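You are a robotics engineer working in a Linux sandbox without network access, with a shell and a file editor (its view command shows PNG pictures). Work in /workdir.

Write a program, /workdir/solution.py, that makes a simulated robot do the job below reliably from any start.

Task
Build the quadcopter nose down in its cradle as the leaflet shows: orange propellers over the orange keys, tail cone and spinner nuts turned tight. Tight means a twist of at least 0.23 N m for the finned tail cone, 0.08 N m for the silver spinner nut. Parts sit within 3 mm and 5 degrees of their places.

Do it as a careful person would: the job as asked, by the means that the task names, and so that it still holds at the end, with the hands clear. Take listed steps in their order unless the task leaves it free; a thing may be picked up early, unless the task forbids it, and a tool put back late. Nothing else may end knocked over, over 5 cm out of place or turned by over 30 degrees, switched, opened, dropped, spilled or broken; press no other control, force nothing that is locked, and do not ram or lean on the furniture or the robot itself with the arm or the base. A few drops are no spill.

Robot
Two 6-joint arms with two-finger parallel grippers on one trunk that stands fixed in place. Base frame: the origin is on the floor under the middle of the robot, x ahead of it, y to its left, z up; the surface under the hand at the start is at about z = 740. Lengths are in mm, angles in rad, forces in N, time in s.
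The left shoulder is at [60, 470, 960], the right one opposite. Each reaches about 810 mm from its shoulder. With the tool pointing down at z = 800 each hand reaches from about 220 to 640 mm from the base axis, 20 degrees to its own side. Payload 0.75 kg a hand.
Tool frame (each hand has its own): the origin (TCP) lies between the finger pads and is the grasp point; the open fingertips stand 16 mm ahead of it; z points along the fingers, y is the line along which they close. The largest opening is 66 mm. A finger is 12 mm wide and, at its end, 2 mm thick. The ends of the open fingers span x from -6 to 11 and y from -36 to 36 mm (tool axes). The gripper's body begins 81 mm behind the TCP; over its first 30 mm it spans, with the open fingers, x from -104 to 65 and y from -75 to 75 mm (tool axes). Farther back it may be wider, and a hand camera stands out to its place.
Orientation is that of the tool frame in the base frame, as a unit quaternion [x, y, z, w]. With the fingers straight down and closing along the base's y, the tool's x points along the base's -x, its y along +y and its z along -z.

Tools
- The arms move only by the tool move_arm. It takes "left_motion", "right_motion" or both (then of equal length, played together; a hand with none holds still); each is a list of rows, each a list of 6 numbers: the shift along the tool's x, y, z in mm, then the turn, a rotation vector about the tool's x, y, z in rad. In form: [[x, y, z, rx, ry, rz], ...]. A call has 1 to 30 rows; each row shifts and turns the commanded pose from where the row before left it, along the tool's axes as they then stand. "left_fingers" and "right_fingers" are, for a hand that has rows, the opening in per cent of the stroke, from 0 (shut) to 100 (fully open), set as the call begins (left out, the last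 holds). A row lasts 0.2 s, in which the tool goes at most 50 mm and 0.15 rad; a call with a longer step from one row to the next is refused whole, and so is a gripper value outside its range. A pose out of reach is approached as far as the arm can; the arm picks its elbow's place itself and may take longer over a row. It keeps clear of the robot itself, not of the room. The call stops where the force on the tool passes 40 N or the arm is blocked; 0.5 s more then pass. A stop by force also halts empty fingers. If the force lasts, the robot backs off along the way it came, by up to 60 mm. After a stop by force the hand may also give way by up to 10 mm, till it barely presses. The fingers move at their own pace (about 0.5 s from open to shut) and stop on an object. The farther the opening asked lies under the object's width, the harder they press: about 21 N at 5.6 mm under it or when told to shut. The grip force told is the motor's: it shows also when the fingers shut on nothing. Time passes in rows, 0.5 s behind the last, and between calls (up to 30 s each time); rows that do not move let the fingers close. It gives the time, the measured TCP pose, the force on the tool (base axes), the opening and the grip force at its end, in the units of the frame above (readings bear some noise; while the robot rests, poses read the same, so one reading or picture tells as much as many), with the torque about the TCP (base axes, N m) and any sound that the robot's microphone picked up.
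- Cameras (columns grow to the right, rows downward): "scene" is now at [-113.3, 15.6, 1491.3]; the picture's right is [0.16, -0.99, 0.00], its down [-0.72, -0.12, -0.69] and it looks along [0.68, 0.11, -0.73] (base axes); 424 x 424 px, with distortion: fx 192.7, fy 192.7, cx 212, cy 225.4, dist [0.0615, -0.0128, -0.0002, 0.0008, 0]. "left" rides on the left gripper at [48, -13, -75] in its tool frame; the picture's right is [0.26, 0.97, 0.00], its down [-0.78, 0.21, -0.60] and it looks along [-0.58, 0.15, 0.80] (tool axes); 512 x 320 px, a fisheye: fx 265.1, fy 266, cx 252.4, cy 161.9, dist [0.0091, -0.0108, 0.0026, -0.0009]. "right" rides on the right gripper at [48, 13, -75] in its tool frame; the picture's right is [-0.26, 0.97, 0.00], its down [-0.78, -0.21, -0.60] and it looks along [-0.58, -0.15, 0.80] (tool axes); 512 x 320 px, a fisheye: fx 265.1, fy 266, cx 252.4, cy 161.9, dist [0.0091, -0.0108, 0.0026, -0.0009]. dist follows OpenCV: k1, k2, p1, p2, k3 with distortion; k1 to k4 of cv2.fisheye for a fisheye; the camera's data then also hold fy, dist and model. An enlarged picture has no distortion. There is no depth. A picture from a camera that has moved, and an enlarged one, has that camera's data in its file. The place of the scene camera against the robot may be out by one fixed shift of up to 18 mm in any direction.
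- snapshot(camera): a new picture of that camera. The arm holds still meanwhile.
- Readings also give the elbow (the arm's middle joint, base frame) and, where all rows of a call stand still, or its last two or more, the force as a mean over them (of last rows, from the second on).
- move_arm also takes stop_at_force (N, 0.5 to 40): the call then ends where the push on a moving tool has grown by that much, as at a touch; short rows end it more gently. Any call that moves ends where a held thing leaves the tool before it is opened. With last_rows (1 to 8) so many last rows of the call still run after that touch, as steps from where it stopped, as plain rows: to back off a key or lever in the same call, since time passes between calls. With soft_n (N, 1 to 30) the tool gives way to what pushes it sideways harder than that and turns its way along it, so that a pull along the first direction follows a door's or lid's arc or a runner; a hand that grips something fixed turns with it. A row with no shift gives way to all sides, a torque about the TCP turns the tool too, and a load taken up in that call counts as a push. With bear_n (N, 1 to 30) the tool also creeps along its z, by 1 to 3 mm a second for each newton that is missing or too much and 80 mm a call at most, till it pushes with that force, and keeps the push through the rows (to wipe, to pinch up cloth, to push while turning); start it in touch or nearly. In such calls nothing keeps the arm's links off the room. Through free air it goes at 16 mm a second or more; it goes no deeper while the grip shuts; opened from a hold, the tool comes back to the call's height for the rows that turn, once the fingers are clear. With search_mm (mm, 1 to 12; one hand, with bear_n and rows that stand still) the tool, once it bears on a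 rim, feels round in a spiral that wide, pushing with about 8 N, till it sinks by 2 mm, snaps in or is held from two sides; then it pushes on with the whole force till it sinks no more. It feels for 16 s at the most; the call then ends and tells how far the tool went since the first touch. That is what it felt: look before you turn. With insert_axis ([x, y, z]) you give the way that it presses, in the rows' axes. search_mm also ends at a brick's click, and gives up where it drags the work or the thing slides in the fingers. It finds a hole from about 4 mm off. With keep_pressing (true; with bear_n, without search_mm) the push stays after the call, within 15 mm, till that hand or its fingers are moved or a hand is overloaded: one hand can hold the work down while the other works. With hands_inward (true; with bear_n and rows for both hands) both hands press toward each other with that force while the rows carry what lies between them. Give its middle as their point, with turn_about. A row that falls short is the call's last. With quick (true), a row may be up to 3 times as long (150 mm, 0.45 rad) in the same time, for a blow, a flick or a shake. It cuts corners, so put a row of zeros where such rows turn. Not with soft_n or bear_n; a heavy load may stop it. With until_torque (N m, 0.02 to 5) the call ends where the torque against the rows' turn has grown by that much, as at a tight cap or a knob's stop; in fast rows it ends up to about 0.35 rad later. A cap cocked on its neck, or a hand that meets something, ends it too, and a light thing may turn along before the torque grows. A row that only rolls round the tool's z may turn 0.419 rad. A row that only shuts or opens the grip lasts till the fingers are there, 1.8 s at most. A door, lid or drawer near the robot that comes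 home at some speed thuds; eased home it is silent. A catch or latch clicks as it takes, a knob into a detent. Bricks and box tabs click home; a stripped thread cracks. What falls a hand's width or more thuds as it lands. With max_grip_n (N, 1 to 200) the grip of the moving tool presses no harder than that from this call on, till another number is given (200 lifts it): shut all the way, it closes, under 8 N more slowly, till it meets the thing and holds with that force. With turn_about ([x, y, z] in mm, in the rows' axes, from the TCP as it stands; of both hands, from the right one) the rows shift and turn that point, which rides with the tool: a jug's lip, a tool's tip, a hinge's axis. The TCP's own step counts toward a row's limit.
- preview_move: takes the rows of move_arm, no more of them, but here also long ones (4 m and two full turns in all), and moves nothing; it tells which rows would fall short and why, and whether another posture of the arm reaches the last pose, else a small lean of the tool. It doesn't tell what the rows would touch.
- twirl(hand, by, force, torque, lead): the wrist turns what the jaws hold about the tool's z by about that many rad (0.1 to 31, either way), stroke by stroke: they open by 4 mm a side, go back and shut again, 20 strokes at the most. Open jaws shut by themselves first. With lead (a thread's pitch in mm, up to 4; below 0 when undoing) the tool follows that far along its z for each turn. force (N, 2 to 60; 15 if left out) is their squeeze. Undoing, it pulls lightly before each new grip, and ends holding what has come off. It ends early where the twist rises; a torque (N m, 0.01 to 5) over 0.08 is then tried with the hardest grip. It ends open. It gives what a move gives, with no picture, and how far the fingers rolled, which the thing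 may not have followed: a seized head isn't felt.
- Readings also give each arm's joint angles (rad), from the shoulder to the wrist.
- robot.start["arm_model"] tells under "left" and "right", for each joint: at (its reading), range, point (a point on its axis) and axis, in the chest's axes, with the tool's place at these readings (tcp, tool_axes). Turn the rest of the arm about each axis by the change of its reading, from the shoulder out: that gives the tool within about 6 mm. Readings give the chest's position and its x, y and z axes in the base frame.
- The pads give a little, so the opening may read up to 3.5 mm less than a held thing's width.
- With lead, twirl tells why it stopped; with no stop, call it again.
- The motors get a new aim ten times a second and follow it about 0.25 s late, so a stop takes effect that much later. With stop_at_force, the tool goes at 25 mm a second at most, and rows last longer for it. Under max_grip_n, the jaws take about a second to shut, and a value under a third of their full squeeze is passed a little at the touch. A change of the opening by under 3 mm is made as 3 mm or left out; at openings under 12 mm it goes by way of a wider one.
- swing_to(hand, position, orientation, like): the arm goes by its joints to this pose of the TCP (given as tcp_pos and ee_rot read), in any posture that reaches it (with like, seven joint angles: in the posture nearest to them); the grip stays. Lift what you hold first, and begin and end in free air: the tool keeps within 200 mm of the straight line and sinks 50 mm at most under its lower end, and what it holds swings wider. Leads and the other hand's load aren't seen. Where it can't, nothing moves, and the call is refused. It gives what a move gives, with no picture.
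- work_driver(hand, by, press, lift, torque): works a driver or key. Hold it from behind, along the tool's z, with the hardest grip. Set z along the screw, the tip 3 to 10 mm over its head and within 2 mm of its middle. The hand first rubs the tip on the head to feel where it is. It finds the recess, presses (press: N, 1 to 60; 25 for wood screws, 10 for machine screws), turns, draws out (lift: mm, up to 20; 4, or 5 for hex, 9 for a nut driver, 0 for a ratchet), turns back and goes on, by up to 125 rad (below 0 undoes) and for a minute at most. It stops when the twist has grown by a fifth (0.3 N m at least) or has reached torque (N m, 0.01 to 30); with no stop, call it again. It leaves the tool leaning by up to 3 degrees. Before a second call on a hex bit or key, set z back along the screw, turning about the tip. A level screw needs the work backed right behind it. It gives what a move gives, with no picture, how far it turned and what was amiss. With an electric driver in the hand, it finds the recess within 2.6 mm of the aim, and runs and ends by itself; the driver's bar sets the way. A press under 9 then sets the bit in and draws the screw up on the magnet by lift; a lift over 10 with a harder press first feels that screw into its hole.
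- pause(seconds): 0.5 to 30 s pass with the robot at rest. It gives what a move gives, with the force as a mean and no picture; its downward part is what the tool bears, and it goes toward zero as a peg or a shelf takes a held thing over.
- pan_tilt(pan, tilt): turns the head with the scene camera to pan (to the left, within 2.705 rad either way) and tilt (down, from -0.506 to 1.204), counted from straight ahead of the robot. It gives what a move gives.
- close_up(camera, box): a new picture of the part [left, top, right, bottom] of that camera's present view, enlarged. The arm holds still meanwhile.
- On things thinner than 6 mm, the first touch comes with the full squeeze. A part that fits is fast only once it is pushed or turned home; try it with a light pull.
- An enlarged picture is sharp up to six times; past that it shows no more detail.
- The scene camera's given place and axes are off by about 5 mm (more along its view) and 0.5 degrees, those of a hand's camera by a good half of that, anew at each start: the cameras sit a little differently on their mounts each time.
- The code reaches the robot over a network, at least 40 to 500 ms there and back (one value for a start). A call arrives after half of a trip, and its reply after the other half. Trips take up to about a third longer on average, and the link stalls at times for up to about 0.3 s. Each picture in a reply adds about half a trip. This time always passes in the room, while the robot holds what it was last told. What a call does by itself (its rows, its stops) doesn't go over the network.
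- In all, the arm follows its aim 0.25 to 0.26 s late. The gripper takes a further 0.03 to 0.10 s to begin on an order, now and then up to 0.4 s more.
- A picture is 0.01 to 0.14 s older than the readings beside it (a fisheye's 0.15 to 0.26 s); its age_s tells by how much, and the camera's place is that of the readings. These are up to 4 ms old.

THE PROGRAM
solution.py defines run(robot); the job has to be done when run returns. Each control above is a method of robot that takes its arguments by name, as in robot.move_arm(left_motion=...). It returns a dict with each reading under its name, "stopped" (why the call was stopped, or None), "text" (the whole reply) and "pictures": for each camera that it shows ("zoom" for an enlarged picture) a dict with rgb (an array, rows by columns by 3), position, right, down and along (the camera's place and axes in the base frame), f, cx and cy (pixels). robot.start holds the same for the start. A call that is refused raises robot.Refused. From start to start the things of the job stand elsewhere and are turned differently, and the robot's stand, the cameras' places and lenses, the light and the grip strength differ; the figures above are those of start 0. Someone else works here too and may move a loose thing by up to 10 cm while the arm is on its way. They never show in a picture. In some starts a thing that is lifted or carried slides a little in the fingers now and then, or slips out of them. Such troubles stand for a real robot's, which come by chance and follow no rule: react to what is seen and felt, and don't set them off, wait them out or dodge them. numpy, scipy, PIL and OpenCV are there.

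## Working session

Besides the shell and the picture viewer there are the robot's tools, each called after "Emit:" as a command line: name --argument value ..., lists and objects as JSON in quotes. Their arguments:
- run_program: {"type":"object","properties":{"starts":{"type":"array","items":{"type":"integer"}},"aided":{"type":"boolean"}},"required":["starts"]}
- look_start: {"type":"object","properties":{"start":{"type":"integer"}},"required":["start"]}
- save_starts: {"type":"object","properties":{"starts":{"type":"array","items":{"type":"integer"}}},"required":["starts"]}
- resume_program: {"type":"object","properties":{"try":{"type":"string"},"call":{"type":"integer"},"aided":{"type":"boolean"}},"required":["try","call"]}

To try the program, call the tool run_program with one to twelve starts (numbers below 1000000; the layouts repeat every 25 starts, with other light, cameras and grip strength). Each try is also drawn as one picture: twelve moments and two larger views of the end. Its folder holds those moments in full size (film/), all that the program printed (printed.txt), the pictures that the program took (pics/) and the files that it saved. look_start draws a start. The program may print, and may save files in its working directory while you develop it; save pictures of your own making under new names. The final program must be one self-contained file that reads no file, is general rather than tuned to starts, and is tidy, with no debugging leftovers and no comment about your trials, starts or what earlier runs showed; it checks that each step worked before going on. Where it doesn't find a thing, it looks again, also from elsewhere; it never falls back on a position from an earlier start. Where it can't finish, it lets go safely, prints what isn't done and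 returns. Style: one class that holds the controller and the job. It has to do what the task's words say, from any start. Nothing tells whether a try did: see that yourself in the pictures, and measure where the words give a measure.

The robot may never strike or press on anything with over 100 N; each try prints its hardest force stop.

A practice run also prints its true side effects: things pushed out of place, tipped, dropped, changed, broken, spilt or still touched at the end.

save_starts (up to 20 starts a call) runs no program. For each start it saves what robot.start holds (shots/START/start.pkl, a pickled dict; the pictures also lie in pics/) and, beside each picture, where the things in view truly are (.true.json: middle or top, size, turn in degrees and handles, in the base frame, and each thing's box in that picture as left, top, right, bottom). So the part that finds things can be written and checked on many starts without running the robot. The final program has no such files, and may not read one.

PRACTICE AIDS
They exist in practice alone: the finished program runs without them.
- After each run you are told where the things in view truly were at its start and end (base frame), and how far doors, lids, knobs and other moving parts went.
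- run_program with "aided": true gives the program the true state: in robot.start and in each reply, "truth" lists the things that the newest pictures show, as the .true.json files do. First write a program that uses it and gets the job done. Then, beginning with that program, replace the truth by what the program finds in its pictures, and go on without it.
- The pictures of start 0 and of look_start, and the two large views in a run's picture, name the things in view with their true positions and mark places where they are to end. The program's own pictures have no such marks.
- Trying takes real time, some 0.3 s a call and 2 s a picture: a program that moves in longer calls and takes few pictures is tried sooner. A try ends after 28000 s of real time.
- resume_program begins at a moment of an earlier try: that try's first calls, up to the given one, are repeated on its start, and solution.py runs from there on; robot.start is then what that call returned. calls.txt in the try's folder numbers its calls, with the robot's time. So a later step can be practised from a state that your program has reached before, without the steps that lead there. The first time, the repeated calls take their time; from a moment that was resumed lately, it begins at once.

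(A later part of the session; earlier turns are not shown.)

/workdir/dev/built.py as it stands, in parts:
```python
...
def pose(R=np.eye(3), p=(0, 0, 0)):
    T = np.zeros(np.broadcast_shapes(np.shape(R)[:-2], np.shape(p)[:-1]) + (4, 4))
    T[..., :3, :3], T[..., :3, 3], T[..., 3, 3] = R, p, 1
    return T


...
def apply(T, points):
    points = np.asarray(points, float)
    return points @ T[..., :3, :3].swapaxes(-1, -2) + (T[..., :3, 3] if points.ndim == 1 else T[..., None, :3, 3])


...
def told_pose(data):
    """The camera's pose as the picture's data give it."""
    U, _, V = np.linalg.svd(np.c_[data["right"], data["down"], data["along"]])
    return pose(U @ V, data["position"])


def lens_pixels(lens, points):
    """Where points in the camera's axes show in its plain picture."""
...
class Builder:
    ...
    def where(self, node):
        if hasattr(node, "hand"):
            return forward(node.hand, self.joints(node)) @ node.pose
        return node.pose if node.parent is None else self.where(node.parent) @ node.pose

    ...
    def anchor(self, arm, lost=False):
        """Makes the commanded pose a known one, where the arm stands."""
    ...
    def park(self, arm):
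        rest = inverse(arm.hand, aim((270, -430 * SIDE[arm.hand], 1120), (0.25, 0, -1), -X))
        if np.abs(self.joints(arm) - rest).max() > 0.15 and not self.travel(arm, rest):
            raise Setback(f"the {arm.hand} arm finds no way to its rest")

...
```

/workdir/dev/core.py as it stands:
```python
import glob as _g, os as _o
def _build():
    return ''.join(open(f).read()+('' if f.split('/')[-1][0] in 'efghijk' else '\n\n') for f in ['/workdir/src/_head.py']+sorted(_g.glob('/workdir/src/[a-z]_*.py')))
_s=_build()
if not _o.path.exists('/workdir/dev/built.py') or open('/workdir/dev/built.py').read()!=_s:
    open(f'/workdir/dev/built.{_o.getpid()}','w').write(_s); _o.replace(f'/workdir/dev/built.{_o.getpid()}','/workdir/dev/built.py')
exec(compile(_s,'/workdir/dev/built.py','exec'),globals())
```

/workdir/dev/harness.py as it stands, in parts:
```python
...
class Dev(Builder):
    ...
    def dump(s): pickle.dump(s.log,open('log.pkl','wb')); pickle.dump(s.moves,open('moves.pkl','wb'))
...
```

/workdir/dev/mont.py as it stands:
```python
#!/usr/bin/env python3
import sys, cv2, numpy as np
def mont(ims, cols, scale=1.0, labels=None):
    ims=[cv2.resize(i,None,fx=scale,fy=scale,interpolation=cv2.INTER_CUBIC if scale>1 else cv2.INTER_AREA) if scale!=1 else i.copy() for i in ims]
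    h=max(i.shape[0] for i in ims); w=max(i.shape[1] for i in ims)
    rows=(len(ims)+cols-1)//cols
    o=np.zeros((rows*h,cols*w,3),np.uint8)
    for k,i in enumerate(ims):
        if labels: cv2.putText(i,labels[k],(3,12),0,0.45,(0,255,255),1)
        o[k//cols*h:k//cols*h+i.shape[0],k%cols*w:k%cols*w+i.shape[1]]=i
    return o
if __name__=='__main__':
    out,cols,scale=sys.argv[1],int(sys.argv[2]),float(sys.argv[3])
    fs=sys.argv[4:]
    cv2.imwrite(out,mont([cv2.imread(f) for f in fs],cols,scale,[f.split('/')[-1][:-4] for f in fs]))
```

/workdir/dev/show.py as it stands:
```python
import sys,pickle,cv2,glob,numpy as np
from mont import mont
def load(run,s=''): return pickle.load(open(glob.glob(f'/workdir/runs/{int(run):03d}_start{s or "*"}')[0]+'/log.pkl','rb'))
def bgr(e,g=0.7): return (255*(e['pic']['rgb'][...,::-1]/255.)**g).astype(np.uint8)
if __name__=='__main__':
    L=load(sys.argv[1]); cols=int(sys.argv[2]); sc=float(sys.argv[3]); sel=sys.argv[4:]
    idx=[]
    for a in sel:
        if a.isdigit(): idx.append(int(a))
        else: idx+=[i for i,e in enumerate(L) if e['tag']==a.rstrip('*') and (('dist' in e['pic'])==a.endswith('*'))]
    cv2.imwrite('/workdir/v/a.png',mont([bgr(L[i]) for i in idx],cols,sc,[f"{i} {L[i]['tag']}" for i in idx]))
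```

View /workdir/v/a.png

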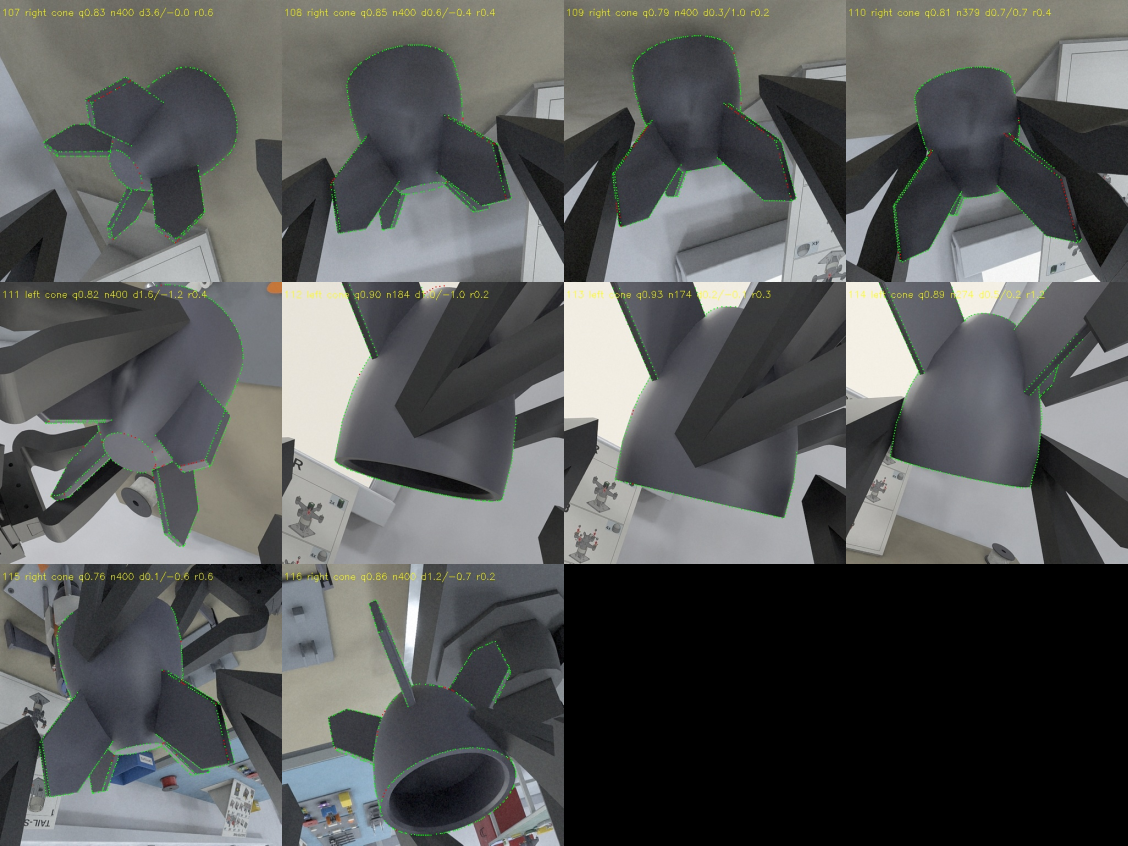

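```bash
cd /workdir/dev; export OPENBLAS_NUM_THREADS=1; cat shapefit.py t11.py | cut -c1-260; python - <<'E'
from show import *
L=load(12); print([(i,e['tag'],e.get('cam','')) for i,e in enumerate(L)])
print(L[0].keys(),L[0]['pic'].keys())
E
```

```text
from harness import *
import core,inspect,re
from show import load,bgr,mont
rng=np.random.default_rng(0)
def params(model): return {k:v.default for k,v in inspect.signature(model).parameters.items() if isinstance(v.default,float)}
def save(model,p):
    f='/workdir/src/c_parts.py'; s=open(f).read(); i=s.index('def '+model.__name__+'('); j=s.index('):\n',i)
    import textwrap
    items=[f"{k}={round(float(p[k]),2) if k in p else repr(v.default).replace(chr(39),chr(34))}" if v.default is not v.empty else k for k,v in inspect.signature(model).parameters.items()]
    head='def '+model.__name__+'('
    open(f,'w').write(s[:i]+textwrap.fill(head+', '.join(items),118,subsequent_indent=' '*len(head))+s[j:])
def overlay(pic,shape,T,others=(),scale=1.0):
    im=(255*(pic.rgb[...,::-1]/255.)**0.65).astype(np.uint8)
    im=cv2.resize(im,None,fx=scale,fy=scale,interpolation=cv2.INTER_CUBIC)
    e=visible_edges(pic,shape,T,others,count=500)
    if len(e.index):
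        f=match_peaks(*edge_peaks(pic,e,3),np.zeros(len(e.index)),1.2)[1]
        for (u,v),k in zip((e.pixels+.5)*scale,f): im[int(v):int(v)+2,int(u):int(u)+2]=(0,255,0) if k>0.35 else (0,0,255)
    return im
def screens_of(e,skip=None):
    Ci=inv(e['C']); o=[]
    for i,(k,T) in enumerate(e['things']):
        if i!=skip and k in KINDS: o.append((shape_of(*KINDS[k].model),Ci@T,1.0))
    for h,(q,w,T) in e['arms'].items():
        o.append((fingers_shape(round(max(w,0))),Ci@T,2.0))
        if h!=e['cam']: o.append((shape_of(palm_model,SIDE[h]),Ci@T,3.0))
    return o
def refine(build,p,views,W,fixed=(),widths=(10,8,6,4,3,2,2,1.5,1.5,1,1,1),prior=3.0,slack=(0.4,0.1),wcov=None):
    """views: [pic, C (camera in the common frame), others]; W: pose of the thing in that frame. Each view gets a little slack."""
    keys=[k for k in p if k not in fixed]; n=len(keys)
    sc=np.array([0.05 if k=='twist' else 1 for k in keys]); p0=np.array([p[k] for k in keys],float)
    cor=lambda p:np.vstack([s.points for l in build(**p) for s in l])
    D=[np.zeros(6) for v in views]; Si=np.linalg.inv(spread(*slack)); W0=W.copy(); Wi=np.linalg.inv(spread(5,8) if wcov is None else wcov)
    for w in widths:
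        sh=make_shape(*build(**p)); V=cor(p)
        dV=np.array([(cor({**p,k:p[k]+1e-4})-V)/1e-4 for k in keys]).reshape(n,len(V),3)
        H=np.zeros((n+6+6*len(views),)*2); g=np.zeros(len(H)); Q=[]
        for vi,(pic,C,o) in enumerate(views):
            T=inv(C)@W@step(D[vi]); e=visible_edges(pic,sh,T,o,count=1200)
            own=n+6+6*vi+np.arange(6); ix=np.r_[np.arange(n+6),own]; H[np.ix_(own,own)]+=Si; g[own]-=Si@D[vi]
            if len(e.index)<10: Q.append(0); continue
            Jp=np.einsum('ni,nij->nj',e.normals,pixel_slopes(pic,T,e.points))
            en,s=sh.ends[e.index],sh.share[e.index][None,:,None]
            dP=dV[:,en[:,0]]*(1-s)+dV[:,en[:,1]]*s
            J=np.c_[np.einsum('knj,nj->nk',dP,Jp[:,:3]),Jp,Jp]
            found,fit=match_peaks(*edge_peaks(pic,e,int(2.5*w)+1),np.zeros(len(J)),w)
            wt=fit/w**2*0.5; Q.append(fit.mean())
            H[np.ix_(ix,ix)]+=J.T@(J*wt[:,None]); g[ix]+=J.T@(wt*found)
        H[np.arange(n),np.arange(n)]+=1/(prior*sc)**2+0.3/sc**2; g[:n]+=(p0-[p[k] for k in keys])/(prior*sc)**2
        H[n:n+6,n:n+6]+=Wi; g[n:n+6]+=Wi@gap(W,W0)
        d=np.linalg.solve(H,g)
        for k,x in zip(keys,d): p[k]+=x
        W=W@step(d[n:n+6])
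        for vi in range(len(views)): D[vi]+=d[n+6+6*vi:n+12+6*vi]
    sd=np.sqrt(np.diag(np.linalg.inv(H)))[:n]
    print(' '.join(f"{k}={p[k]:.2f}"+('?' if s>0.3 else '') for k,s in zip(keys,sd))); print('Q',np.array(Q),'W',W[:3,3],W[:3,2],'maxD',np.abs(D).max(0)*[1,1,1,57,57,57])
    sh=make_shape(*build(**p))
    return W,[overlay(pic,sh,inv(C)@W@step(d),o) for (pic,C,o),d in zip(views,D)]
def put(ims,cols,scale=1,labels=None): cv2.imwrite('/workdir/v/a.png',mont([cv2.resize(i,(512,512)) for i in ims],cols,scale,labels))
def views_of(L,tag,xy=None,kind=None):
    E=[e for e in L if e['tag']==tag]; kind=kind or tag
    i=min((i for i,(k,T) in enumerate(E[0]['things']) if k==kind),key=lambda i:0 if xy is None else np.linalg.norm(E[0]['things'][i][1][:2,3]-xy))
    return [(make_picture(e['pic']),e['C'],screens_of(e,i)) for e in E],E[0]['things'][i][1]
def multi_search(sh,V,W,mm=(8,8,3),yaw=3):
    E=[visible_edges(p,sh,inv(C)@W,o,count=150) for p,C,o in V]
    best=np.zeros((1,4)); sd=np.r_[mm,np.radians(yaw)]
    for level,k in ((5,1),(4,.4),(4,.2),(3,.1),(3,.05),(2,.03)):
        U=best[rng.integers(len(best),size=3000)]+rng.normal(size=(3000,4))*sd*k
        Ws=pose(rz(U[:,3])@W[:3,:3],W[:3,3]+U[:,:3])
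        sc=sum(edge_score(p,level,project(p,apply(inv(C)@Ws,e.points)),e.bins) for (p,C,o),e in zip(V,E) if len(e.index)>10)
        i=np.argsort(-sc)[:30]; best=U[i]
    print('offset',best[0][:3],np.degrees(best[0][3]).round(1)); return Ws[i[0]]
from shapefit import *
def collect(kind,runs,minq=.6,pad=spread(3,3),minn=150):
    V=[]; sh=shape_of(*KINDS[kind].model)
    for r in runs:
        for e in load(r):
            if e['cam']=='scene': continue
            p=make_picture(e['pic']); off=shift(11.5,3.5,.4) if r==12 else np.eye(4)
            e['things']=[(k,off@T) for k,T in e['things']]
            for i,(k,T) in enumerate(e['things']):
                c=apply(inv(e['C'])@T,sh.middle)
                if k==kind and 40<c[2]<260 and np.abs(project(p,c)-p.size/2).max()<150:
                    o=screens_of(e,i); f=best_fit(p,sh,inv(e['C'])@T,pad,o,rng)
                    if f and f.quality>minq and f.count>minn: V.append((p,inv(f.pose),o))
    return V
if __name__=='__main__':
    V=collect('wing',(12,17),.66,minn=250); print(len(V))
    P=params(wing_model)
    W,ims=refine(wing_model,P,V,np.eye(4),widths=(6,5,4,3,2,2,1.5,1,1,1),slack=(3,2),wcov=spread(.1,.05),fixed=('back','can','fat2'))
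    save(wing_model,P); put(ims[:24],6,0.62)
[(0, 'stand', 'left'), (1, 'stand', 'left'), (2, 'fingers', 'left'), (3, 'fingers', 'left'), (4, 'fingers', 'left'), (5, 'fingers', 'left'), (6, 'wing', 'left'), (7, 'wing', 'left'), (8, 'wing', 'left'), (9, 'wing', 'left'), (10, 'wing', 'left'), (11, 'wing', 'left'), (12, 'wing', 'left'), (13, 'wing', 'left'), (14, 'controller', 'left'), (15, 'controller', 'left'), (16, 'controller', 'left'), (17, 'controller', 'left'), (18, 'controller', 'left'), (19, 'controller', 'left'), (20, 'nut', 'left'), (21, 'nut', 'left'), (22, 'nut', 'left'), (23, 'nut', 'left'), (24, 'nut', 'left'), (25, 'pack', 'left'), (26, 'pack', 'left'), (27, 'pack', 'left'), (28, 'pack', 'left'), (29, 'pack', 'left'), (30, 'cradle', 'left'), (31, 'cradle', 'left'), (32, 'cradle', 'left'), (33, 'fingers', 'right'), (34, 'fingers', 'right'), (35, 'fingers', 'right'), (36, 'fingers', 'right'), (37, 'fuselage', 'right'), (38, 'fuselage', 'right'), (39, 'fuselage', 'right'), (40, 'fuselage', 'right'), (41, 'fuselage', 'right'), (42, 'fuselage', 'right'), (43, 'fuselage', 'right'), (44, 'fuselage', 'right'), (45, 'cone', 'right'), (46, 'cone', 'right'), (47, 'cone', 'right'), (48, 'cone', 'right'), (49, 'cone', 'right'), (50, 'cone', 'right'), (51, 'orange propeller', 'right'), (52, 'orange propeller', 'right'), (53, 'orange propeller', 'right'), (54, 'orange propeller', 'right'), (55, 'orange propeller', 'right'), (56, 'orange propeller', 'right'), (57, 'white propeller', 'right'), (58, 'white propeller', 'right'), (59, 'white propeller', 'right'), (60, 'white propeller', 'right'), (61, 'white propeller', 'right'), (62, 'scene', 'scene'), (63, 'scene', 'scene'), (64, 'scene', 'scene'), (65, 'scene', 'scene'), (66, 'scene', 'scene'), (67, 'scene', 'scene'), (68, 'scene',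 'scene'), (69, 'scene', 'scene'), (70, 'leaflet', 'scene')]
dict_keys(['tag', 'cam', 'pic', 'C', 'things', 'arms']) dict_keys(['rgb', 'f', 'cx', 'cy', 'position', 'right', 'down', 'along'])
```

```bash
cd /workdir; cat > solution.py <<'E'
import sys; sys.path.insert(0,'/workdir/dev')
from harness import *
@guarded
def run(robot,box):
    b=Dev(robot); L,R=b.arms; out=dict(start=robot.start['pictures'],tiles=[],truth={})
    for a in b.arms: b.anchor(a,True); b.park(a)
    lens=b.scene.lens; P=lens_pixels(lens,apply(inv(b.where(b.scene)),[(x,y,z) for x in (215,800) for y in (-660,0,660) for z in (740,800)]+[(750,0,1020)]))
    low,high=P.min(0).clip(0),P.max(0).clip(0,424); n=np.ceil((high-low)/80).astype(int)
    for u in np.linspace(low[0],high[0]-84,n[0]):
        for v in np.linspace(low[1],high[1]-84,n[1]):
            r=robot.close_up(camera='scene',box=[int(u),int(v),int(u)+84,int(v)+84]); out['tiles'].append(r['pictures']['zoom'])
            for t in r['truth']: out['truth'][t['name'],tuple(t['centre'])]=t
    out['plain']=robot.snapshot(camera='scene')['pictures']['scene']
    pickle.dump(out,open('survey.pkl','wb')); print(low,high,n,len(out['truth']),out['tiles'][0]['rgb'].shape,out['tiles'][0]['f'])
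E
```

```text
(no output)
```

Emit:
run_program --starts '[0,1,2,3,4,5,6,7,8,9,10,11]' --aided true

```text
start 0: the program ran to its end; ended at 10 s after 20 calls; force stops 0; side effects: none; picture: runs/036_start0/film.png
truly, at the start (base frame, mm): keyed fuselage middle [483.0, -61.0, 832.0], turned -90.0 degrees; green slim pack middle [548.0, 71.0, 770.0], turned 57.0 degrees; round controller middle [372.0, 56.0, 753.0], turned -172.0 degrees; motor wing middle [306.0, 296.0, 775.0], turned -82.0 degrees; orange propeller middle [353.0, -62.0, 761.0], turned -70.0 degrees; motor wing middle [594.0, 470.0, 777.0], turned 45.0 degrees; white propeller middle [354.0, -169.0, 761.0], turned -70.0 degrees; motor wing middle [513.0, 271.0, 775.0], turned -178.0 degrees; orange propeller middle [403.0, -62.0, 761.0], turned -70.0 degrees; motor wing middle [542.0, 173.0, 775.0], turned 101.0 degrees; white propeller middle [404.0, -169.0, 761.0], turned -70.0 degrees; finned tail cone middle [676.0, -133.0, 775.0], turned -110.0 degrees; silver spinner nut middle [599.0, -335.0, 749.0], turned -121.0 degrees; silver spinner nut middle [319.0, 125.0, 749.0], turned -112.0 degrees; silver spinner nut middle [400.0, -314.0, 749.0], turned 31.0 degrees; silver spinner nut middle [413.0, -254.0, 755.0], turned -63.0 degrees
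truly, at the end (base frame, mm): keyed fuselage middle [483.0, -61.0, 832.0], turned -90.0 degrees; green slim pack middle [548.0, 71.0, 770.0], turned 57.0 degrees; round controller middle [372.0, 56.0, 753.0], turned -172.0 degrees; motor wing middle [306.0, 296.0, 775.0], turned -82.0 degrees; orange propeller middle [353.0, -62.0, 761.0], turned -70.0 degrees; motor wing middle [594.0, 470.0, 777.0], turned 45.0 degrees; white propeller middle [354.0, -169.0, 761.0], turned -70.0 degrees; motor wing middle [513.0, 271.0, 775.0], turned -178.0 degrees; orange propeller middle [403.0, -62.0, 761.0], turned -70.0 degrees; motor wing middle [542.0, 173.0, 775.0], turned 101.0 degrees; white propeller middle [404.0, -169.0, 761.0], turned -70.0 degrees; finned tail cone middle [676.0, -133.0, 775.0], turned -110.0 degrees; silver spinner nut middle [599.0, -335.0, 749.0], turned -121.0 degrees; silver spinner nut middle [319.0, 125.0, 749.0], turned -112.0 degrees; silver spinner nut middle [400.0, -314.0, 749.0], turned 31.0 degrees; silver spinner nut middle [413.0, -254.0, 755.0], turned -63.0 degrees
[ 66.86 164.24] [424.   332.29] [5 3] 16 (424, 424, 3) 983.2

start 1: the program ran to its end; ended at 14 s after 20 calls; force stops 0; side effects: none; picture: runs/036_start1/film.png
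truly, at the start (base frame, mm): keyed fuselage middle [568.0, -332.0, 832.0], turned -94.0 degrees; green slim pack middle [383.0, -587.0, 770.0], turned -148.0 degrees; round controller middle [580.0, -590.0, 753.0], turned 48.0 degrees; motor wing middle [367.0, 22.0, 775.0], turned 76.0 degrees; orange propeller middle [438.0, -324.0, 761.0], turned -74.0 degrees; motor wing middle [331.0, -151.0, 775.0], turned -20.0 degrees; white propeller middle [431.0, -430.0, 761.0], turned -74.0 degrees; motor wing middle [560.0, 165.0, 785.0], turned 141.0 degrees; orange propeller middle [488.0, -327.0, 761.0], turned -74.0 degrees; motor wing middle [678.0, 236.0, 775.0], turned -164.0 degrees; white propeller middle [481.0, -433.0, 761.0], turned -74.0 degrees; finned tail cone middle [706.0, -463.0, 775.0], turned 178.0 degrees; silver spinner nut middle [422.0, -238.0, 749.0], turned 122.0 degrees; silver spinner nut middle [343.0, -291.0, 755.0], turned -14.0 degrees; silver spinner nut middle [376.0, -232.0, 749.0], turned -62.0 degrees; wing holder middle [421.0, 231.0, 755.0], turned -95.0 degrees
truly, at the end (base frame, mm): keyed fuselage middle [568.0, -332.0, 832.0], turned -94.0 degrees; green slim pack middle [383.0, -587.0, 770.0], turned -148.0 degrees; round controller middle [580.0, -590.0, 753.0], turned 48.0 degrees; motor wing middle [367.0, 22.0, 775.0], turned 76.0 degrees; orange propeller middle [438.0, -324.0, 761.0], turned -74.0 degrees; motor wing middle [331.0, -151.0, 775.0], turned -20.0 degrees; white propeller middle [431.0, -430.0, 761.0], turned -74.0 degrees; motor wing middle [560.0, 165.0, 785.0], turned 141.0 degrees; orange propeller middle [488.0, -327.0, 761.0], turned -74.0 degrees; motor wing middle [678.0, 236.0, 775.0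], turned -164.0 degrees; white propeller middle [481.0, -433.0, 761.0], turned -74.0 degrees; finned tail cone middle [706.0, -463.0, 775.0], turned 178.0 degrees; silver spinner nut middle [422.0, -238.0, 749.0], turned 122.0 degrees; silver spinner nut middle [343.0, -291.0, 755.0], turned -14.0 degrees; silver spinner nut middle [376.0, -232.0, 749.0], turned -62.0 degrees; craft parts holder middle [463.0, -400.0, 752.0], turned -94.0 degrees
[  0.   137.79] [356.54 323.89] [5 3] 17 (424, 424, 3) 1070.0

start 2: the program ran to its end; ended at 13 s after 20 calls; force stops 0; side effects: none; picture: runs/036_start2/film.png
truly, at the start (base frame, mm): keyed fuselage middle [503.0, -144.0, 832.0], turned -92.0 degrees; green slim pack middle [592.0, -51.0, 770.0], turned -77.0 degrees; round controller middle [322.0, 39.0, 753.0], turned 162.0 degrees; motor wing middle [545.0, 264.0, 775.0], turned 8.0 degrees; orange propeller middle [373.0, -140.0, 761.0], turned -72.0 degrees; motor wing middle [353.0, 147.0, 775.0], turned 113.0 degrees; white propeller middle [369.0, -247.0, 761.0], turned -72.0 degrees; motor wing middle [537.0, 399.0, 757.0], turned -8.0 degrees; orange propeller middle [423.0, -141.0, 761.0], turned -72.0 degrees; motor wing middle [597.0, 181.0, 775.0], turned -24.0 degrees; white propeller middle [419.0, -248.0, 761.0], turned -72.0 degrees; finned tail cone middle [567.0, -276.0, 778.0], turned -124.0 degrees; silver spinner nut middle [472.0, -67.0, 749.0], turned -95.0 degrees; silver spinner nut middle [328.0, -311.0, 755.0], turned -101.0 degrees; silver spinner nut middle [525.0, -7.0, 749.0], turned -121.0 degrees; craft parts holder middle [400.0, -215.0, 752.0], turned -92.0 degrees
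truly, at the end (base frame, mm): keyed fuselage middle [503.0, -144.0, 832.0], turned -92.0 degrees; green slim pack middle [592.0, -51.0, 770.0], turned -77.0 degrees; round controller middle [322.0, 39.0, 753.0], turned 162.0 degrees; motor wing middle [545.0, 264.0, 775.0], turned 8.0 degrees; orange propeller middle [373.0, -140.0, 761.0], turned -72.0 degrees; motor wing middle [353.0, 147.0, 775.0], turned 113.0 degrees; white propeller middle [369.0, -247.0, 761.0], turned -72.0 degrees; motor wing middle [537.0, 399.0, 757.0], turned -8.0 degrees; orange propeller middle [423.0, -141.0, 761.0], turned -72.0 degrees; motor wing middle [597.0, 181.0, 775.0], turned -24.0 degrees; white propeller middle [419.0, -248.0, 761.0], turned -72.0 degrees; finned tail cone middle [567.0, -276.0, 778.0], turned -124.0 degrees; silver spinner nut middle [472.0, -67.0, 749.0], turned -95.0 degrees; silver spinner nut middle [487.0, -1.0, 749.0], turned 4.0 degrees; silver spinner nut middle [328.0, -311.0, 755.0], turned -101.0 degrees; silver spinner nut middle [525.0, -7.0, 749.0], turned -121.0 degrees
[ 75.73 169.  ] [424.   329.02] [5 3] 17 (424, 424, 3) 927.2

start 3: the program ran to its end; ended at 12 s after 15 calls; force stops 0; side effects: none; picture: runs/036_start3/film.png
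truly, at the start (base frame, mm): keyed fuselage middle [566.0, -198.0, 832.0], turned -89.0 degrees; green slim pack middle [487.0, -476.0, 770.0], turned 175.0 degrees; round controller middle [312.0, -363.0, 757.0], turned 75.0 degrees; motor wing middle [356.0, 328.0, 777.0], turned -174.0 degrees; orange propeller middle [436.0, -199.0, 761.0], turned -69.0 degrees; motor wing middle [335.0, 9.0, 775.0], turned -95.0 degrees; white propeller middle [437.0, -306.0, 761.0], turned -69.0 degrees; motor wing middle [546.0, 124.0, 775.0], turned 79.0 degrees; orange propeller middle [486.0, -198.0, 761.0], turned -69.0 degrees; motor wing middle [403.0, 152.0, 775.0], turned 15.0 degrees; white propeller middle [487.0, -305.0, 761.0], turned -69.0 degrees; finned tail cone middle [629.0, -324.0, 779.0], turned -118.0 degrees; silver spinner nut middle [417.0, 90.0, 749.0], turned 42.0 degrees; silver spinner nut middle [346.0, -113.0, 749.0], turned 167.0 degrees; silver spinner nut middle [335.0, -160.0, 755.0], turned 102.0 degrees; craft parts holder middle [466.0, -274.0, 752.0], turned -89.0 degrees
truly, at the end (base frame, mm): keyed fuselage middle [566.0, -198.0, 832.0], turned -89.0 degrees; green slim pack middle [487.0, -476.0, 770.0], turned 175.0 degrees; round controller middle [312.0, -363.0, 757.0], turned 75.0 degrees; motor wing middle [356.0, 328.0, 777.0], turned -174.0 degrees; orange propeller middle [436.0, -199.0, 761.0], turned -69.0 degrees; motor wing middle [335.0, 9.0, 775.0], turned -95.0 degrees; white propeller middle [437.0, -306.0, 761.0], turned -69.0 degrees; motor wing middle [546.0, 124.0, 775.0], turned 79.0 degrees; orange propeller middle [486.0, -198.0, 761.0], turned -69.0 degrees; motor wing middle [403.0, 152.0, 775.0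], turned 15.0 degrees; white propeller middle [487.0, -305.0, 761.0], turned -69.0 degrees; finned tail cone middle [629.0, -324.0, 779.0], turned -118.0 degrees; silver spinner nut middle [417.0, 90.0, 749.0], turned 42.0 degrees; silver spinner nut middle [346.0, -113.0, 749.0], turned 167.0 degrees; silver spinner nut middle [516.0, -367.0, 755.0], turned 8.0 degrees; silver spinner nut middle [335.0, -160.0, 755.0], turned 102.0 degrees
[ 12.79 177.88] [404.08 323.51] [5 2] 17 (424, 424, 3) 1031.2

start 4: the program ran to its end; ended at 14 s after 15 calls; force stops 0; side effects: none; picture: runs/036_start4/film.png
truly, at the start (base frame, mm): keyed fuselage middle [491.0, -246.0, 832.0], turned -89.0 degrees; green slim pack middle [671.0, -351.0, 770.0], turned 57.0 degrees; round controller middle [335.0, -457.0, 756.0], turned -87.0 degrees; motor wing middle [348.0, 126.0, 775.0], turned -14.0 degrees; orange propeller middle [361.0, -248.0, 761.0], turned -69.0 degrees; motor wing middle [295.0, 300.0, 775.0], turned 87.0 degrees; white propeller middle [363.0, -355.0, 761.0], turned -69.0 degrees; motor wing middle [473.0, 72.0, 778.0], turned 105.0 degrees; orange propeller middle [411.0, -247.0, 761.0], turned -69.0 degrees; motor wing middle [584.0, 242.0, 754.0], turned -93.0 degrees; white propeller middle [413.0, -354.0, 761.0], turned -69.0 degrees; finned tail cone middle [488.0, -371.0, 781.0], turned -44.0 degrees; silver spinner nut middle [608.0, -156.0, 749.0], turned 19.0 degrees; silver spinner nut middle [321.0, 5.0, 749.0], turned 16.0 degrees; silver spinner nut middle [389.0, -29.0, 749.0], turned 111.0 degrees; silver spinner nut middle [267.0, -187.0, 747.0], turned -7.0 degrees
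truly, at the end (base frame, mm): keyed fuselage middle [491.0, -246.0, 832.0], turned -89.0 degrees; green slim pack middle [671.0, -351.0, 770.0], turned 57.0 degrees; round controller middle [335.0, -457.0, 756.0], turned -87.0 degrees; motor wing middle [348.0, 126.0, 775.0], turned -14.0 degrees; orange propeller middle [361.0, -248.0, 761.0], turned -69.0 degrees; motor wing middle [295.0, 300.0, 775.0], turned 87.0 degrees; white propeller middle [363.0, -355.0, 761.0], turned -69.0 degrees; motor wing middle [473.0, 72.0, 778.0], turned 105.0 degrees; orange propeller middle [411.0, -247.0, 761.0], turned -69.0 degrees; motor wing middle [584.0, 242.0, 754.0], turned -93.0 degrees; white propeller middle [413.0, -354.0, 761.0], turned -69.0 degrees; finned tail cone middle [488.0, -371.0, 781.0], turned -44.0 degrees; silver spinner nut middle [321.0, 5.0, 749.0], turned 16.0 degrees; silver spinner nut middle [389.0, -29.0, 749.0], turned 111.0 degrees; silver spinner nut middle [267.0, -187.0, 747.0], turned -7.0 degrees; craft parts holder middle [393.0, -322.0, 752.0], turned -89.0 degrees
[ 35.56 166.38] [370.98 296.86] [5 2] 16 (424, 424, 3) 910.0

start 5: the program ran to its end; ended at 17 s after 20 calls; force stops 0; side effects: none; picture: runs/036_start5/film.png
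truly, at the start (base frame, mm): keyed fuselage middle [501.0, -278.0, 832.0], turned -92.0 degrees; green slim pack middle [312.0, -136.0, 770.0], turned -167.0 degrees; round controller middle [253.0, -405.0, 759.0], turned 15.0 degrees; motor wing middle [613.0, 212.0, 775.0], turned -73.0 degrees; orange propeller middle [371.0, -273.0, 761.0], turned -72.0 degrees; motor wing middle [267.0, 218.0, 757.0], turned -96.0 degrees; white propeller middle [367.0, -380.0, 761.0], turned -72.0 degrees; motor wing middle [424.0, 70.0, 775.0], turned -129.0 degrees; orange propeller middle [421.0, -275.0, 761.0], turned -72.0 degrees; motor wing middle [459.0, 297.0, 756.0], turned -39.0 degrees; white propeller middle [417.0, -382.0, 761.0], turned -72.0 degrees; finned tail cone middle [523.0, -475.0, 779.0], turned -171.0 degrees; silver spinner nut middle [587.0, -142.0, 749.0], turned -173.0 degrees; silver spinner nut middle [289.0, -564.0, 749.0], turned -100.0 degrees; silver spinner nut middle [574.0, -224.0, 749.0], turned 114.0 degrees; silver spinner nut middle [435.0, -500.0, 749.0], turned 177.0 degrees
truly, at the end (base frame, mm): keyed fuselage middle [501.0, -278.0, 832.0], turned -92.0 degrees; green slim pack middle [312.0, -136.0, 770.0], turned -167.0 degrees; round controller middle [253.0, -405.0, 759.0], turned 15.0 degrees; motor wing middle [613.0, 212.0, 775.0], turned -73.0 degrees; orange propeller middle [371.0, -273.0, 761.0], turned -72.0 degrees; motor wing middle [267.0, 218.0, 757.0], turned -96.0 degrees; white propeller middle [367.0, -380.0, 761.0], turned -72.0 degrees; motor wing middle [424.0, 70.0, 775.0], turned -129.0 degrees; orange propeller middle [421.0, -275.0, 761.0], turned -72.0 degrees; motor wing middle [459.0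, 297.0, 756.0], turned -39.0 degrees; white propeller middle [417.0, -382.0, 761.0], turned -72.0 degrees; finned tail cone middle [523.0, -475.0, 779.0], turned -171.0 degrees; silver spinner nut middle [289.0, -564.0, 749.0], turned -100.0 degrees; silver spinner nut middle [435.0, -500.0, 749.0], turned 177.0 degrees; craft parts holder middle [398.0, -349.0, 752.0], turned -92.0 degrees; wing holder middle [410.0, 235.0, 755.0], turned -90.0 degrees
[  0.   116.33] [377.53 308.69] [5 3] 16 (424, 424, 3) 1156.8

start 6: the program ran to its end; ended at 8 s after 15 calls; force stops 0; side effects: none; picture: runs/036_start6/film.png
truly, at the start (base frame, mm): keyed fuselage middle [610.0, -75.0, 832.0], turned -90.0 degrees; green slim pack middle [382.0, 135.0, 770.0], turned 96.0 degrees; round controller middle [504.0, -328.0, 753.0], turned -84.0 degrees; motor wing middle [388.0, 350.0, 758.0], turned -20.0 degrees; orange propeller middle [480.0, -75.0, 761.0], turned -70.0 degrees; motor wing middle [509.0, 326.0, 763.0], turned 144.0 degrees; white propeller middle [480.0, -182.0, 761.0], turned -70.0 degrees; motor wing middle [365.0, 206.0, 775.0], turned 172.0 degrees; orange propeller middle [530.0, -75.0, 761.0], turned -70.0 degrees; motor wing middle [507.0, 523.0, 752.0], turned -157.0 degrees; white propeller middle [530.0, -182.0, 761.0], turned -70.0 degrees; finned tail cone middle [654.0, -239.0, 781.0], turned 16.0 degrees; silver spinner nut middle [471.0, -268.0, 755.0], turned -33.0 degrees; silver spinner nut middle [429.0, 12.0, 749.0], turned 81.0 degrees; craft parts holder middle [510.0, -150.0, 752.0], turned -90.0 degrees; wing holder middle [482.0, 351.0, 755.0], turned -92.0 degrees
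truly, at the end (base frame, mm): keyed fuselage middle [610.0, -75.0, 832.0], turned -90.0 degrees; green slim pack middle [382.0, 135.0, 770.0], turned 96.0 degrees; round controller middle [504.0, -328.0, 753.0], turned -84.0 degrees; motor wing middle [388.0, 350.0, 758.0], turned -20.0 degrees; orange propeller middle [480.0, -75.0, 761.0], turned -70.0 degrees; motor wing middle [509.0, 326.0, 763.0], turned 144.0 degrees; white propeller middle [480.0, -182.0, 761.0], turned -70.0 degrees; motor wing middle [365.0, 206.0, 775.0], turned 172.0 degrees; orange propeller middle [530.0, -75.0, 761.0], turned -70.0 degrees; motor wing middle [507.0, 523.0, 752.0], turned -157.0 degrees; white propeller middle [530.0, -182.0, 761.0], turned -70.0 degrees; finned tail cone middle [654.0, -239.0, 781.0], turned 16.0 degrees; silver spinner nut middle [509.0, 4.0, 749.0], turned 15.0 degrees; silver spinner nut middle [471.0, -268.0, 755.0], turned -33.0 degrees; silver spinner nut middle [511.0, 48.0, 749.0], turned -35.0 degrees; silver spinner nut middle [429.0, 12.0, 749.0], turned 81.0 degrees
[ 72.73 173.52] [395.79 308.78] [5 2] 17 (424, 424, 3) 857.6

start 7: the program ran to its end; ended at 10 s after 20 calls; force stops 0; side effects: none; picture: runs/036_start7/film.png
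truly, at the start (base frame, mm): keyed fuselage middle [510.0, -288.0, 832.0], turned -89.0 degrees; green slim pack middle [366.0, -508.0, 773.0], turned 50.0 degrees; round controller middle [392.0, -197.0, 753.0], turned -161.0 degrees; motor wing middle [442.0, 243.0, 758.0], turned -17.0 degrees; orange propeller middle [380.0, -291.0, 761.0], turned -69.0 degrees; motor wing middle [535.0, 174.0, 777.0], turned -86.0 degrees; white propeller middle [383.0, -398.0, 761.0], turned -69.0 degrees; motor wing middle [431.0, 78.0, 775.0], turned -149.0 degrees; orange propeller middle [430.0, -290.0, 761.0], turned -69.0 degrees; motor wing middle [293.0, 18.0, 775.0], turned -140.0 degrees; white propeller middle [433.0, -397.0, 761.0], turned -69.0 degrees; finned tail cone middle [541.0, -123.0, 775.0], turned 163.0 degrees; silver spinner nut middle [274.0, -315.0, 755.0], turned -108.0 degrees; silver spinner nut middle [295.0, -385.0, 755.0], turned -150.0 degrees; silver spinner nut middle [261.0, -131.0, 749.0], turned 110.0 degrees; silver spinner nut middle [443.0, -547.0, 749.0], turned 51.0 degrees
truly, at the end (base frame, mm): keyed fuselage middle [510.0, -288.0, 832.0], turned -89.0 degrees; green slim pack middle [366.0, -508.0, 773.0], turned 50.0 degrees; round controller middle [392.0, -197.0, 753.0], turned -161.0 degrees; motor wing middle [442.0, 243.0, 758.0], turned -17.0 degrees; orange propeller middle [380.0, -291.0, 761.0], turned -69.0 degrees; motor wing middle [535.0, 174.0, 777.0], turned -86.0 degrees; white propeller middle [383.0, -398.0, 761.0], turned -69.0 degrees; motor wing middle [431.0, 78.0, 775.0], turned -149.0 degrees; orange propeller middle [430.0, -290.0, 761.0], turned -69.0 degrees; motor wing middle [293.0, 18.0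, 775.0], turned -140.0 degrees; white propeller middle [433.0, -397.0, 761.0], turned -69.0 degrees; finned tail cone middle [541.0, -123.0, 775.0], turned 163.0 degrees; silver spinner nut middle [274.0, -315.0, 755.0], turned -108.0 degrees; silver spinner nut middle [295.0, -385.0, 755.0], turned -150.0 degrees; silver spinner nut middle [261.0, -131.0, 749.0], turned 110.0 degrees; silver spinner nut middle [443.0, -547.0, 749.0], turned 51.0 degrees
[  0.   136.92] [347.03 311.04] [5 3] 16 (424, 424, 3) 1004.8

start 8: the program ran to its end; ended at 8 s after 13 calls; force stops 0; side effects: none; picture: runs/036_start8/film.png
truly, at the start (base frame, mm): keyed fuselage middle [501.0, -79.0, 832.0], turned -84.0 degrees; green slim pack middle [634.0, 53.0, 770.0], turned -6.0 degrees; round controller middle [416.0, -433.0, 753.0], turned -176.0 degrees; motor wing middle [368.0, 331.0, 777.0], turned -50.0 degrees; orange propeller middle [372.0, -93.0, 761.0], turned -64.0 degrees; motor wing middle [610.0, 267.0, 775.0], turned 54.0 degrees; white propeller middle [384.0, -199.0, 761.0], turned -64.0 degrees; motor wing middle [486.0, 421.0, 787.0], turned -95.0 degrees; orange propeller middle [422.0, -87.0, 761.0], turned -64.0 degrees; motor wing middle [706.0, 424.0, 775.0], turned 140.0 degrees; white propeller middle [433.0, -194.0, 761.0], turned -64.0 degrees; finned tail cone middle [549.0, -198.0, 781.0], turned -144.0 degrees; silver spinner nut middle [586.0, -408.0, 749.0], turned 22.0 degrees; silver spinner nut middle [384.0, 52.0, 749.0], turned -153.0 degrees; silver spinner nut middle [284.0, -65.0, 755.0], turned 10.0 degrees; silver spinner nut middle [334.0, -175.0, 755.0], turned 155.0 degrees
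truly, at the end (base frame, mm): keyed fuselage middle [501.0, -79.0, 832.0], turned -84.0 degrees; green slim pack middle [634.0, 53.0, 770.0], turned -6.0 degrees; round controller middle [416.0, -433.0, 753.0], turned -176.0 degrees; motor wing middle [368.0, 331.0, 777.0], turned -50.0 degrees; orange propeller middle [372.0, -93.0, 761.0], turned -64.0 degrees; motor wing middle [610.0, 267.0, 775.0], turned 54.0 degrees; white propeller middle [384.0, -199.0, 761.0], turned -64.0 degrees; motor wing middle [486.0, 421.0, 787.0], turned -95.0 degrees; orange propeller middle [422.0, -87.0, 761.0], turned -64.0 degrees; motor wing middle [706.0, 424.0, 775.0], turned 140.0 degrees; white propeller middle [433.0, -194.0, 761.0], turned -64.0 degrees; finned tail cone middle [549.0, -198.0, 781.0], turned -144.0 degrees; silver spinner nut middle [586.0, -408.0, 749.0], turned 22.0 degrees; silver spinner nut middle [384.0, 52.0, 749.0], turned -153.0 degrees; silver spinner nut middle [284.0, -65.0, 755.0], turned 10.0 degrees; silver spinner nut middle [334.0, -175.0, 755.0], turned 155.0 degrees
[ 70.99 166.44] [374.22 287.1 ] [4 2] 16 (424, 424, 3) 823.4

start 9: the program ran to its end; ended at 10 s after 15 calls; force stops 0; side effects: none; picture: runs/036_start9/film.png
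truly, at the start (base frame, mm): keyed fuselage middle [557.0, -102.0, 832.0], turned -88.0 degrees; green slim pack middle [357.0, -250.0, 776.0], turned 161.0 degrees; round controller middle [549.0, -191.0, 759.0], turned 83.0 degrees; motor wing middle [405.0, 266.0, 775.0], turned 76.0 degrees; orange propeller middle [427.0, -106.0, 761.0], turned -68.0 degrees; motor wing middle [592.0, 293.0, 775.0], turned -170.0 degrees; white propeller middle [430.0, -213.0, 761.0], turned -68.0 degrees; motor wing middle [650.0, 377.0, 752.0], turned -55.0 degrees; orange propeller middle [477.0, -104.0, 761.0], turned -68.0 degrees; motor wing middle [376.0, 357.0, 754.0], turned -109.0 degrees; white propeller middle [480.0, -211.0, 761.0], turned -68.0 degrees; finned tail cone middle [575.0, -312.0, 779.0], turned 19.0 degrees; silver spinner nut middle [288.0, 61.0, 749.0], turned -107.0 degrees; silver spinner nut middle [646.0, 110.0, 749.0], turned -97.0 degrees; silver spinner nut middle [469.0, 111.0, 757.0], turned -178.0 degrees; craft parts holder middle [459.0, -180.0, 752.0], turned -88.0 degrees
truly, at the end (base frame, mm): keyed fuselage middle [557.0, -102.0, 832.0], turned -88.0 degrees; green slim pack middle [357.0, -250.0, 776.0], turned 161.0 degrees; round controller middle [549.0, -191.0, 759.0], turned 83.0 degrees; motor wing middle [405.0, 266.0, 775.0], turned 76.0 degrees; orange propeller middle [427.0, -106.0, 761.0], turned -68.0 degrees; motor wing middle [592.0, 293.0, 775.0], turned -170.0 degrees; white propeller middle [430.0, -213.0, 761.0], turned -68.0 degrees; motor wing middle [650.0, 377.0, 752.0], turned -55.0 degrees; orange propeller middle [477.0, -104.0, 761.0], turned -68.0 degrees; motor wing middle [376.0, 357.0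, 754.0], turned -109.0 degrees; white propeller middle [480.0, -211.0, 761.0], turned -68.0 degrees; finned tail cone middle [575.0, -312.0, 779.0], turned 19.0 degrees; silver spinner nut middle [288.0, 61.0, 749.0], turned -107.0 degrees; silver spinner nut middle [646.0, 110.0, 749.0], turned -97.0 degrees; silver spinner nut middle [469.0, 111.0, 757.0], turned -178.0 degrees; silver spinner nut middle [507.0, 28.0, 749.0], turned -5.0 degrees
[ 44.76 152.39] [385.78 282.88] [5 2] 17 (424, 424, 3) 940.5

start 10: the program ran to its end; ended at 16 s after 17 calls; force stops 0; side effects: none; picture: runs/036_start10/film.png
truly, at the start (base frame, mm): keyed fuselage middle [510.0, 25.0, 832.0], turned -90.0 degrees; green slim pack middle [303.0, 51.0, 776.0], turned 159.0 degrees; round controller middle [390.0, -221.0, 753.0], turned -62.0 degrees; motor wing middle [540.0, 430.0, 775.0], turned -8.0 degrees; orange propeller middle [380.0, 25.0, 761.0], turned -70.0 degrees; motor wing middle [394.0, 575.0, 758.0], turned -148.0 degrees; white propeller middle [380.0, -82.0, 761.0], turned -70.0 degrees; motor wing middle [546.0, 336.0, 775.0], turned -11.0 degrees; orange propeller middle [430.0, 25.0, 761.0], turned -70.0 degrees; motor wing middle [330.0, 415.0, 775.0], turned 118.0 degrees; white propeller middle [430.0, -82.0, 761.0], turned -70.0 degrees; finned tail cone middle [293.0, 158.0, 775.0], turned -131.0 degrees; silver spinner nut middle [482.0, -37.0, 755.0], turned -138.0 degrees; silver spinner nut middle [381.0, 139.0, 749.0], turned 101.0 degrees; craft parts holder middle [410.0, -50.0, 752.0], turned -90.0 degrees; wing holder middle [438.0, 586.0, 755.0], turned -71.0 degrees
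truly, at the end (base frame, mm): keyed fuselage middle [510.0, 25.0, 832.0], turned -90.0 degrees; green slim pack middle [303.0, 51.0, 776.0], turned 159.0 degrees; round controller middle [390.0, -221.0, 753.0], turned -62.0 degrees; motor wing middle [540.0, 430.0, 775.0], turned -8.0 degrees; orange propeller middle [380.0, 25.0, 761.0], turned -70.0 degrees; motor wing middle [394.0, 575.0, 758.0], turned -148.0 degrees; white propeller middle [380.0, -82.0, 761.0], turned -70.0 degrees; motor wing middle [546.0, 336.0, 775.0], turned -11.0 degrees; orange propeller middle [430.0, 25.0, 761.0], turned -70.0 degrees; motor wing middle [330.0, 415.0, 775.0], turned 118.0 degrees; white propeller middle [430.0, -82.0, 761.0], turned -70.0 degrees; finned tail cone middle [293.0, 158.0, 775.0], turned -131.0 degrees; silver spinner nut middle [542.0, 198.0, 749.0], turned -1.0 degrees; silver spinner nut middle [482.0, -37.0, 755.0], turned -138.0 degrees; silver spinner nut middle [381.0, 139.0, 749.0], turned 101.0 degrees; silver spinner nut middle [548.0, 236.0, 749.0], turned -92.0 degrees
[128.03 147.42] [424.   325.06] [4 3] 17 (424, 424, 3) 816.4

start 11: the program ran to its end; ended at 13 s after 13 calls; force stops 0; side effects: none; picture: runs/036_start11/film.png
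truly, at the start (base frame, mm): keyed fuselage middle [594.0, -106.0, 832.0], turned -90.0 degrees; green slim pack middle [342.0, 77.0, 770.0], turned 38.0 degrees; round controller middle [349.0, -10.0, 753.0], turned -109.0 degrees; motor wing middle [561.0, 247.0, 775.0], turned -2.0 degrees; orange propeller middle [464.0, -105.0, 761.0], turned -70.0 degrees; motor wing middle [346.0, 339.0, 777.0], turned -64.0 degrees; white propeller middle [464.0, -212.0, 761.0], turned -70.0 degrees; motor wing middle [554.0, 495.0, 777.0], turned 56.0 degrees; orange propeller middle [514.0, -105.0, 761.0], turned -70.0 degrees; motor wing middle [580.0, 175.0, 775.0], turned 142.0 degrees; white propeller middle [514.0, -212.0, 761.0], turned -70.0 degrees; finned tail cone middle [646.0, -312.0, 778.0], turned 72.0 degrees; silver spinner nut middle [361.0, 220.0, 749.0], turned -163.0 degrees; silver spinner nut middle [265.0, -343.0, 749.0], turned -41.0 degrees; silver spinner nut middle [374.0, -383.0, 749.0], turned 38.0 degrees; craft parts holder middle [494.0, -180.0, 752.0], turned -90.0 degrees
truly, at the end (base frame, mm): keyed fuselage middle [594.0, -106.0, 832.0], turned -90.0 degrees; green slim pack middle [342.0, 77.0, 770.0], turned 38.0 degrees; round controller middle [349.0, -10.0, 753.0], turned -109.0 degrees; motor wing middle [561.0, 247.0, 775.0], turned -2.0 degrees; orange propeller middle [464.0, -105.0, 761.0], turned -70.0 degrees; motor wing middle [346.0, 339.0, 777.0], turned -64.0 degrees; white propeller middle [464.0, -212.0, 761.0], turned -70.0 degrees; motor wing middle [554.0, 495.0, 777.0], turned 56.0 degrees; orange propeller middle [514.0, -105.0, 761.0], turned -70.0 degrees; motor wing middle [580.0, 175.0, 775.0],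 turned 142.0 degrees; white propeller middle [514.0, -212.0, 761.0], turned -70.0 degrees; finned tail cone middle [646.0, -312.0, 778.0], turned 72.0 degrees; silver spinner nut middle [361.0, 220.0, 749.0], turned -163.0 degrees; silver spinner nut middle [580.0, 29.0, 749.0], turned -137.0 degrees; silver spinner nut middle [265.0, -343.0, 749.0], turned -41.0 degrees; silver spinner nut middle [374.0, -383.0, 749.0], turned 38.0 degrees
[ 43.66 132.28] [359.05 263.75] [4 2] 17 (424, 424, 3) 891.0
```

```bash
cd /workdir/dev; export OPENBLAS_NUM_THREADS=1; cat > sv.py <<'E'
from harness import *
from mont import mont
import glob
def survey(n): return pickle.load(open(glob.glob(f'/workdir/runs/0*_start{n}/survey.pkl')[0],'rb'))
def mosaic(tiles,scale=1.0,x=(190,1050),y=(-720,720)):
    eye=told_pose(tiles[0])[:3,3]; C=pose(np.c_[-Y,-X,-Z],eye); f=(eye[2]-TABLE)*scale
    cx,cy=(y[1]-eye[1])*scale,(x[1]-eye[0])*scale; size=(int((y[1]-y[0])*scale),int((x[1]-x[0])*scale))
    K=lambda f,cx,cy:np.array([[f,0,cx-.5],[0,f,cy-.5],[0,0,1]]); tot=0; W=1e-6
    for t in tiles:
        H=K(f,cx,cy)@C[:3,:3].T@told_pose(t)[:3,:3]@np.linalg.inv(K(t['f'],t['cx'],t['cy']))
        h,w=t['rgb'].shape[:2]; ramp=np.minimum.outer(np.minimum(np.arange(h),np.arange(h)[::-1]),np.minimum(np.arange(w),np.arange(w)[::-1])).clip(0,12).astype(np.float32)
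        wt=cv2.warpPerspective(ramp,H,size)[...,None]**2; tot=tot+wt*cv2.warpPerspective(t['rgb'],H,size,flags=cv2.INTER_CUBIC); W=W+wt
    return dict(rgb=(tot/W).round().astype(np.uint8),f=f,cx=cx,cy=cy,position=eye,right=-Y,down=-X,along=-Z)
if __name__=='__main__':
    ims=[(255*(mosaic(survey(n)['tiles'])['rgb'][...,::-1]/255.)**.75).astype(np.uint8) for n in map(int,sys.argv[2:])]
    s=float(sys.argv[1]); ims=[cv2.resize(i,None,fx=s,fy=s,interpolation=cv2.INTER_AREA) for i in ims]; c=1 if s>.7 else 2 if s>.45 else 3
    cv2.imwrite('/workdir/v/a.png',np.vstack([np.hstack(ims[i:i+c]) for i in range(0,len(ims),c)]))
E
python sv.py 0.42 0 1 2 3 4 5 6 7 8 9 10 11; cp ../v/a.png ../v/b.png; python sv.py 1 6
```

```text
(no output)
```

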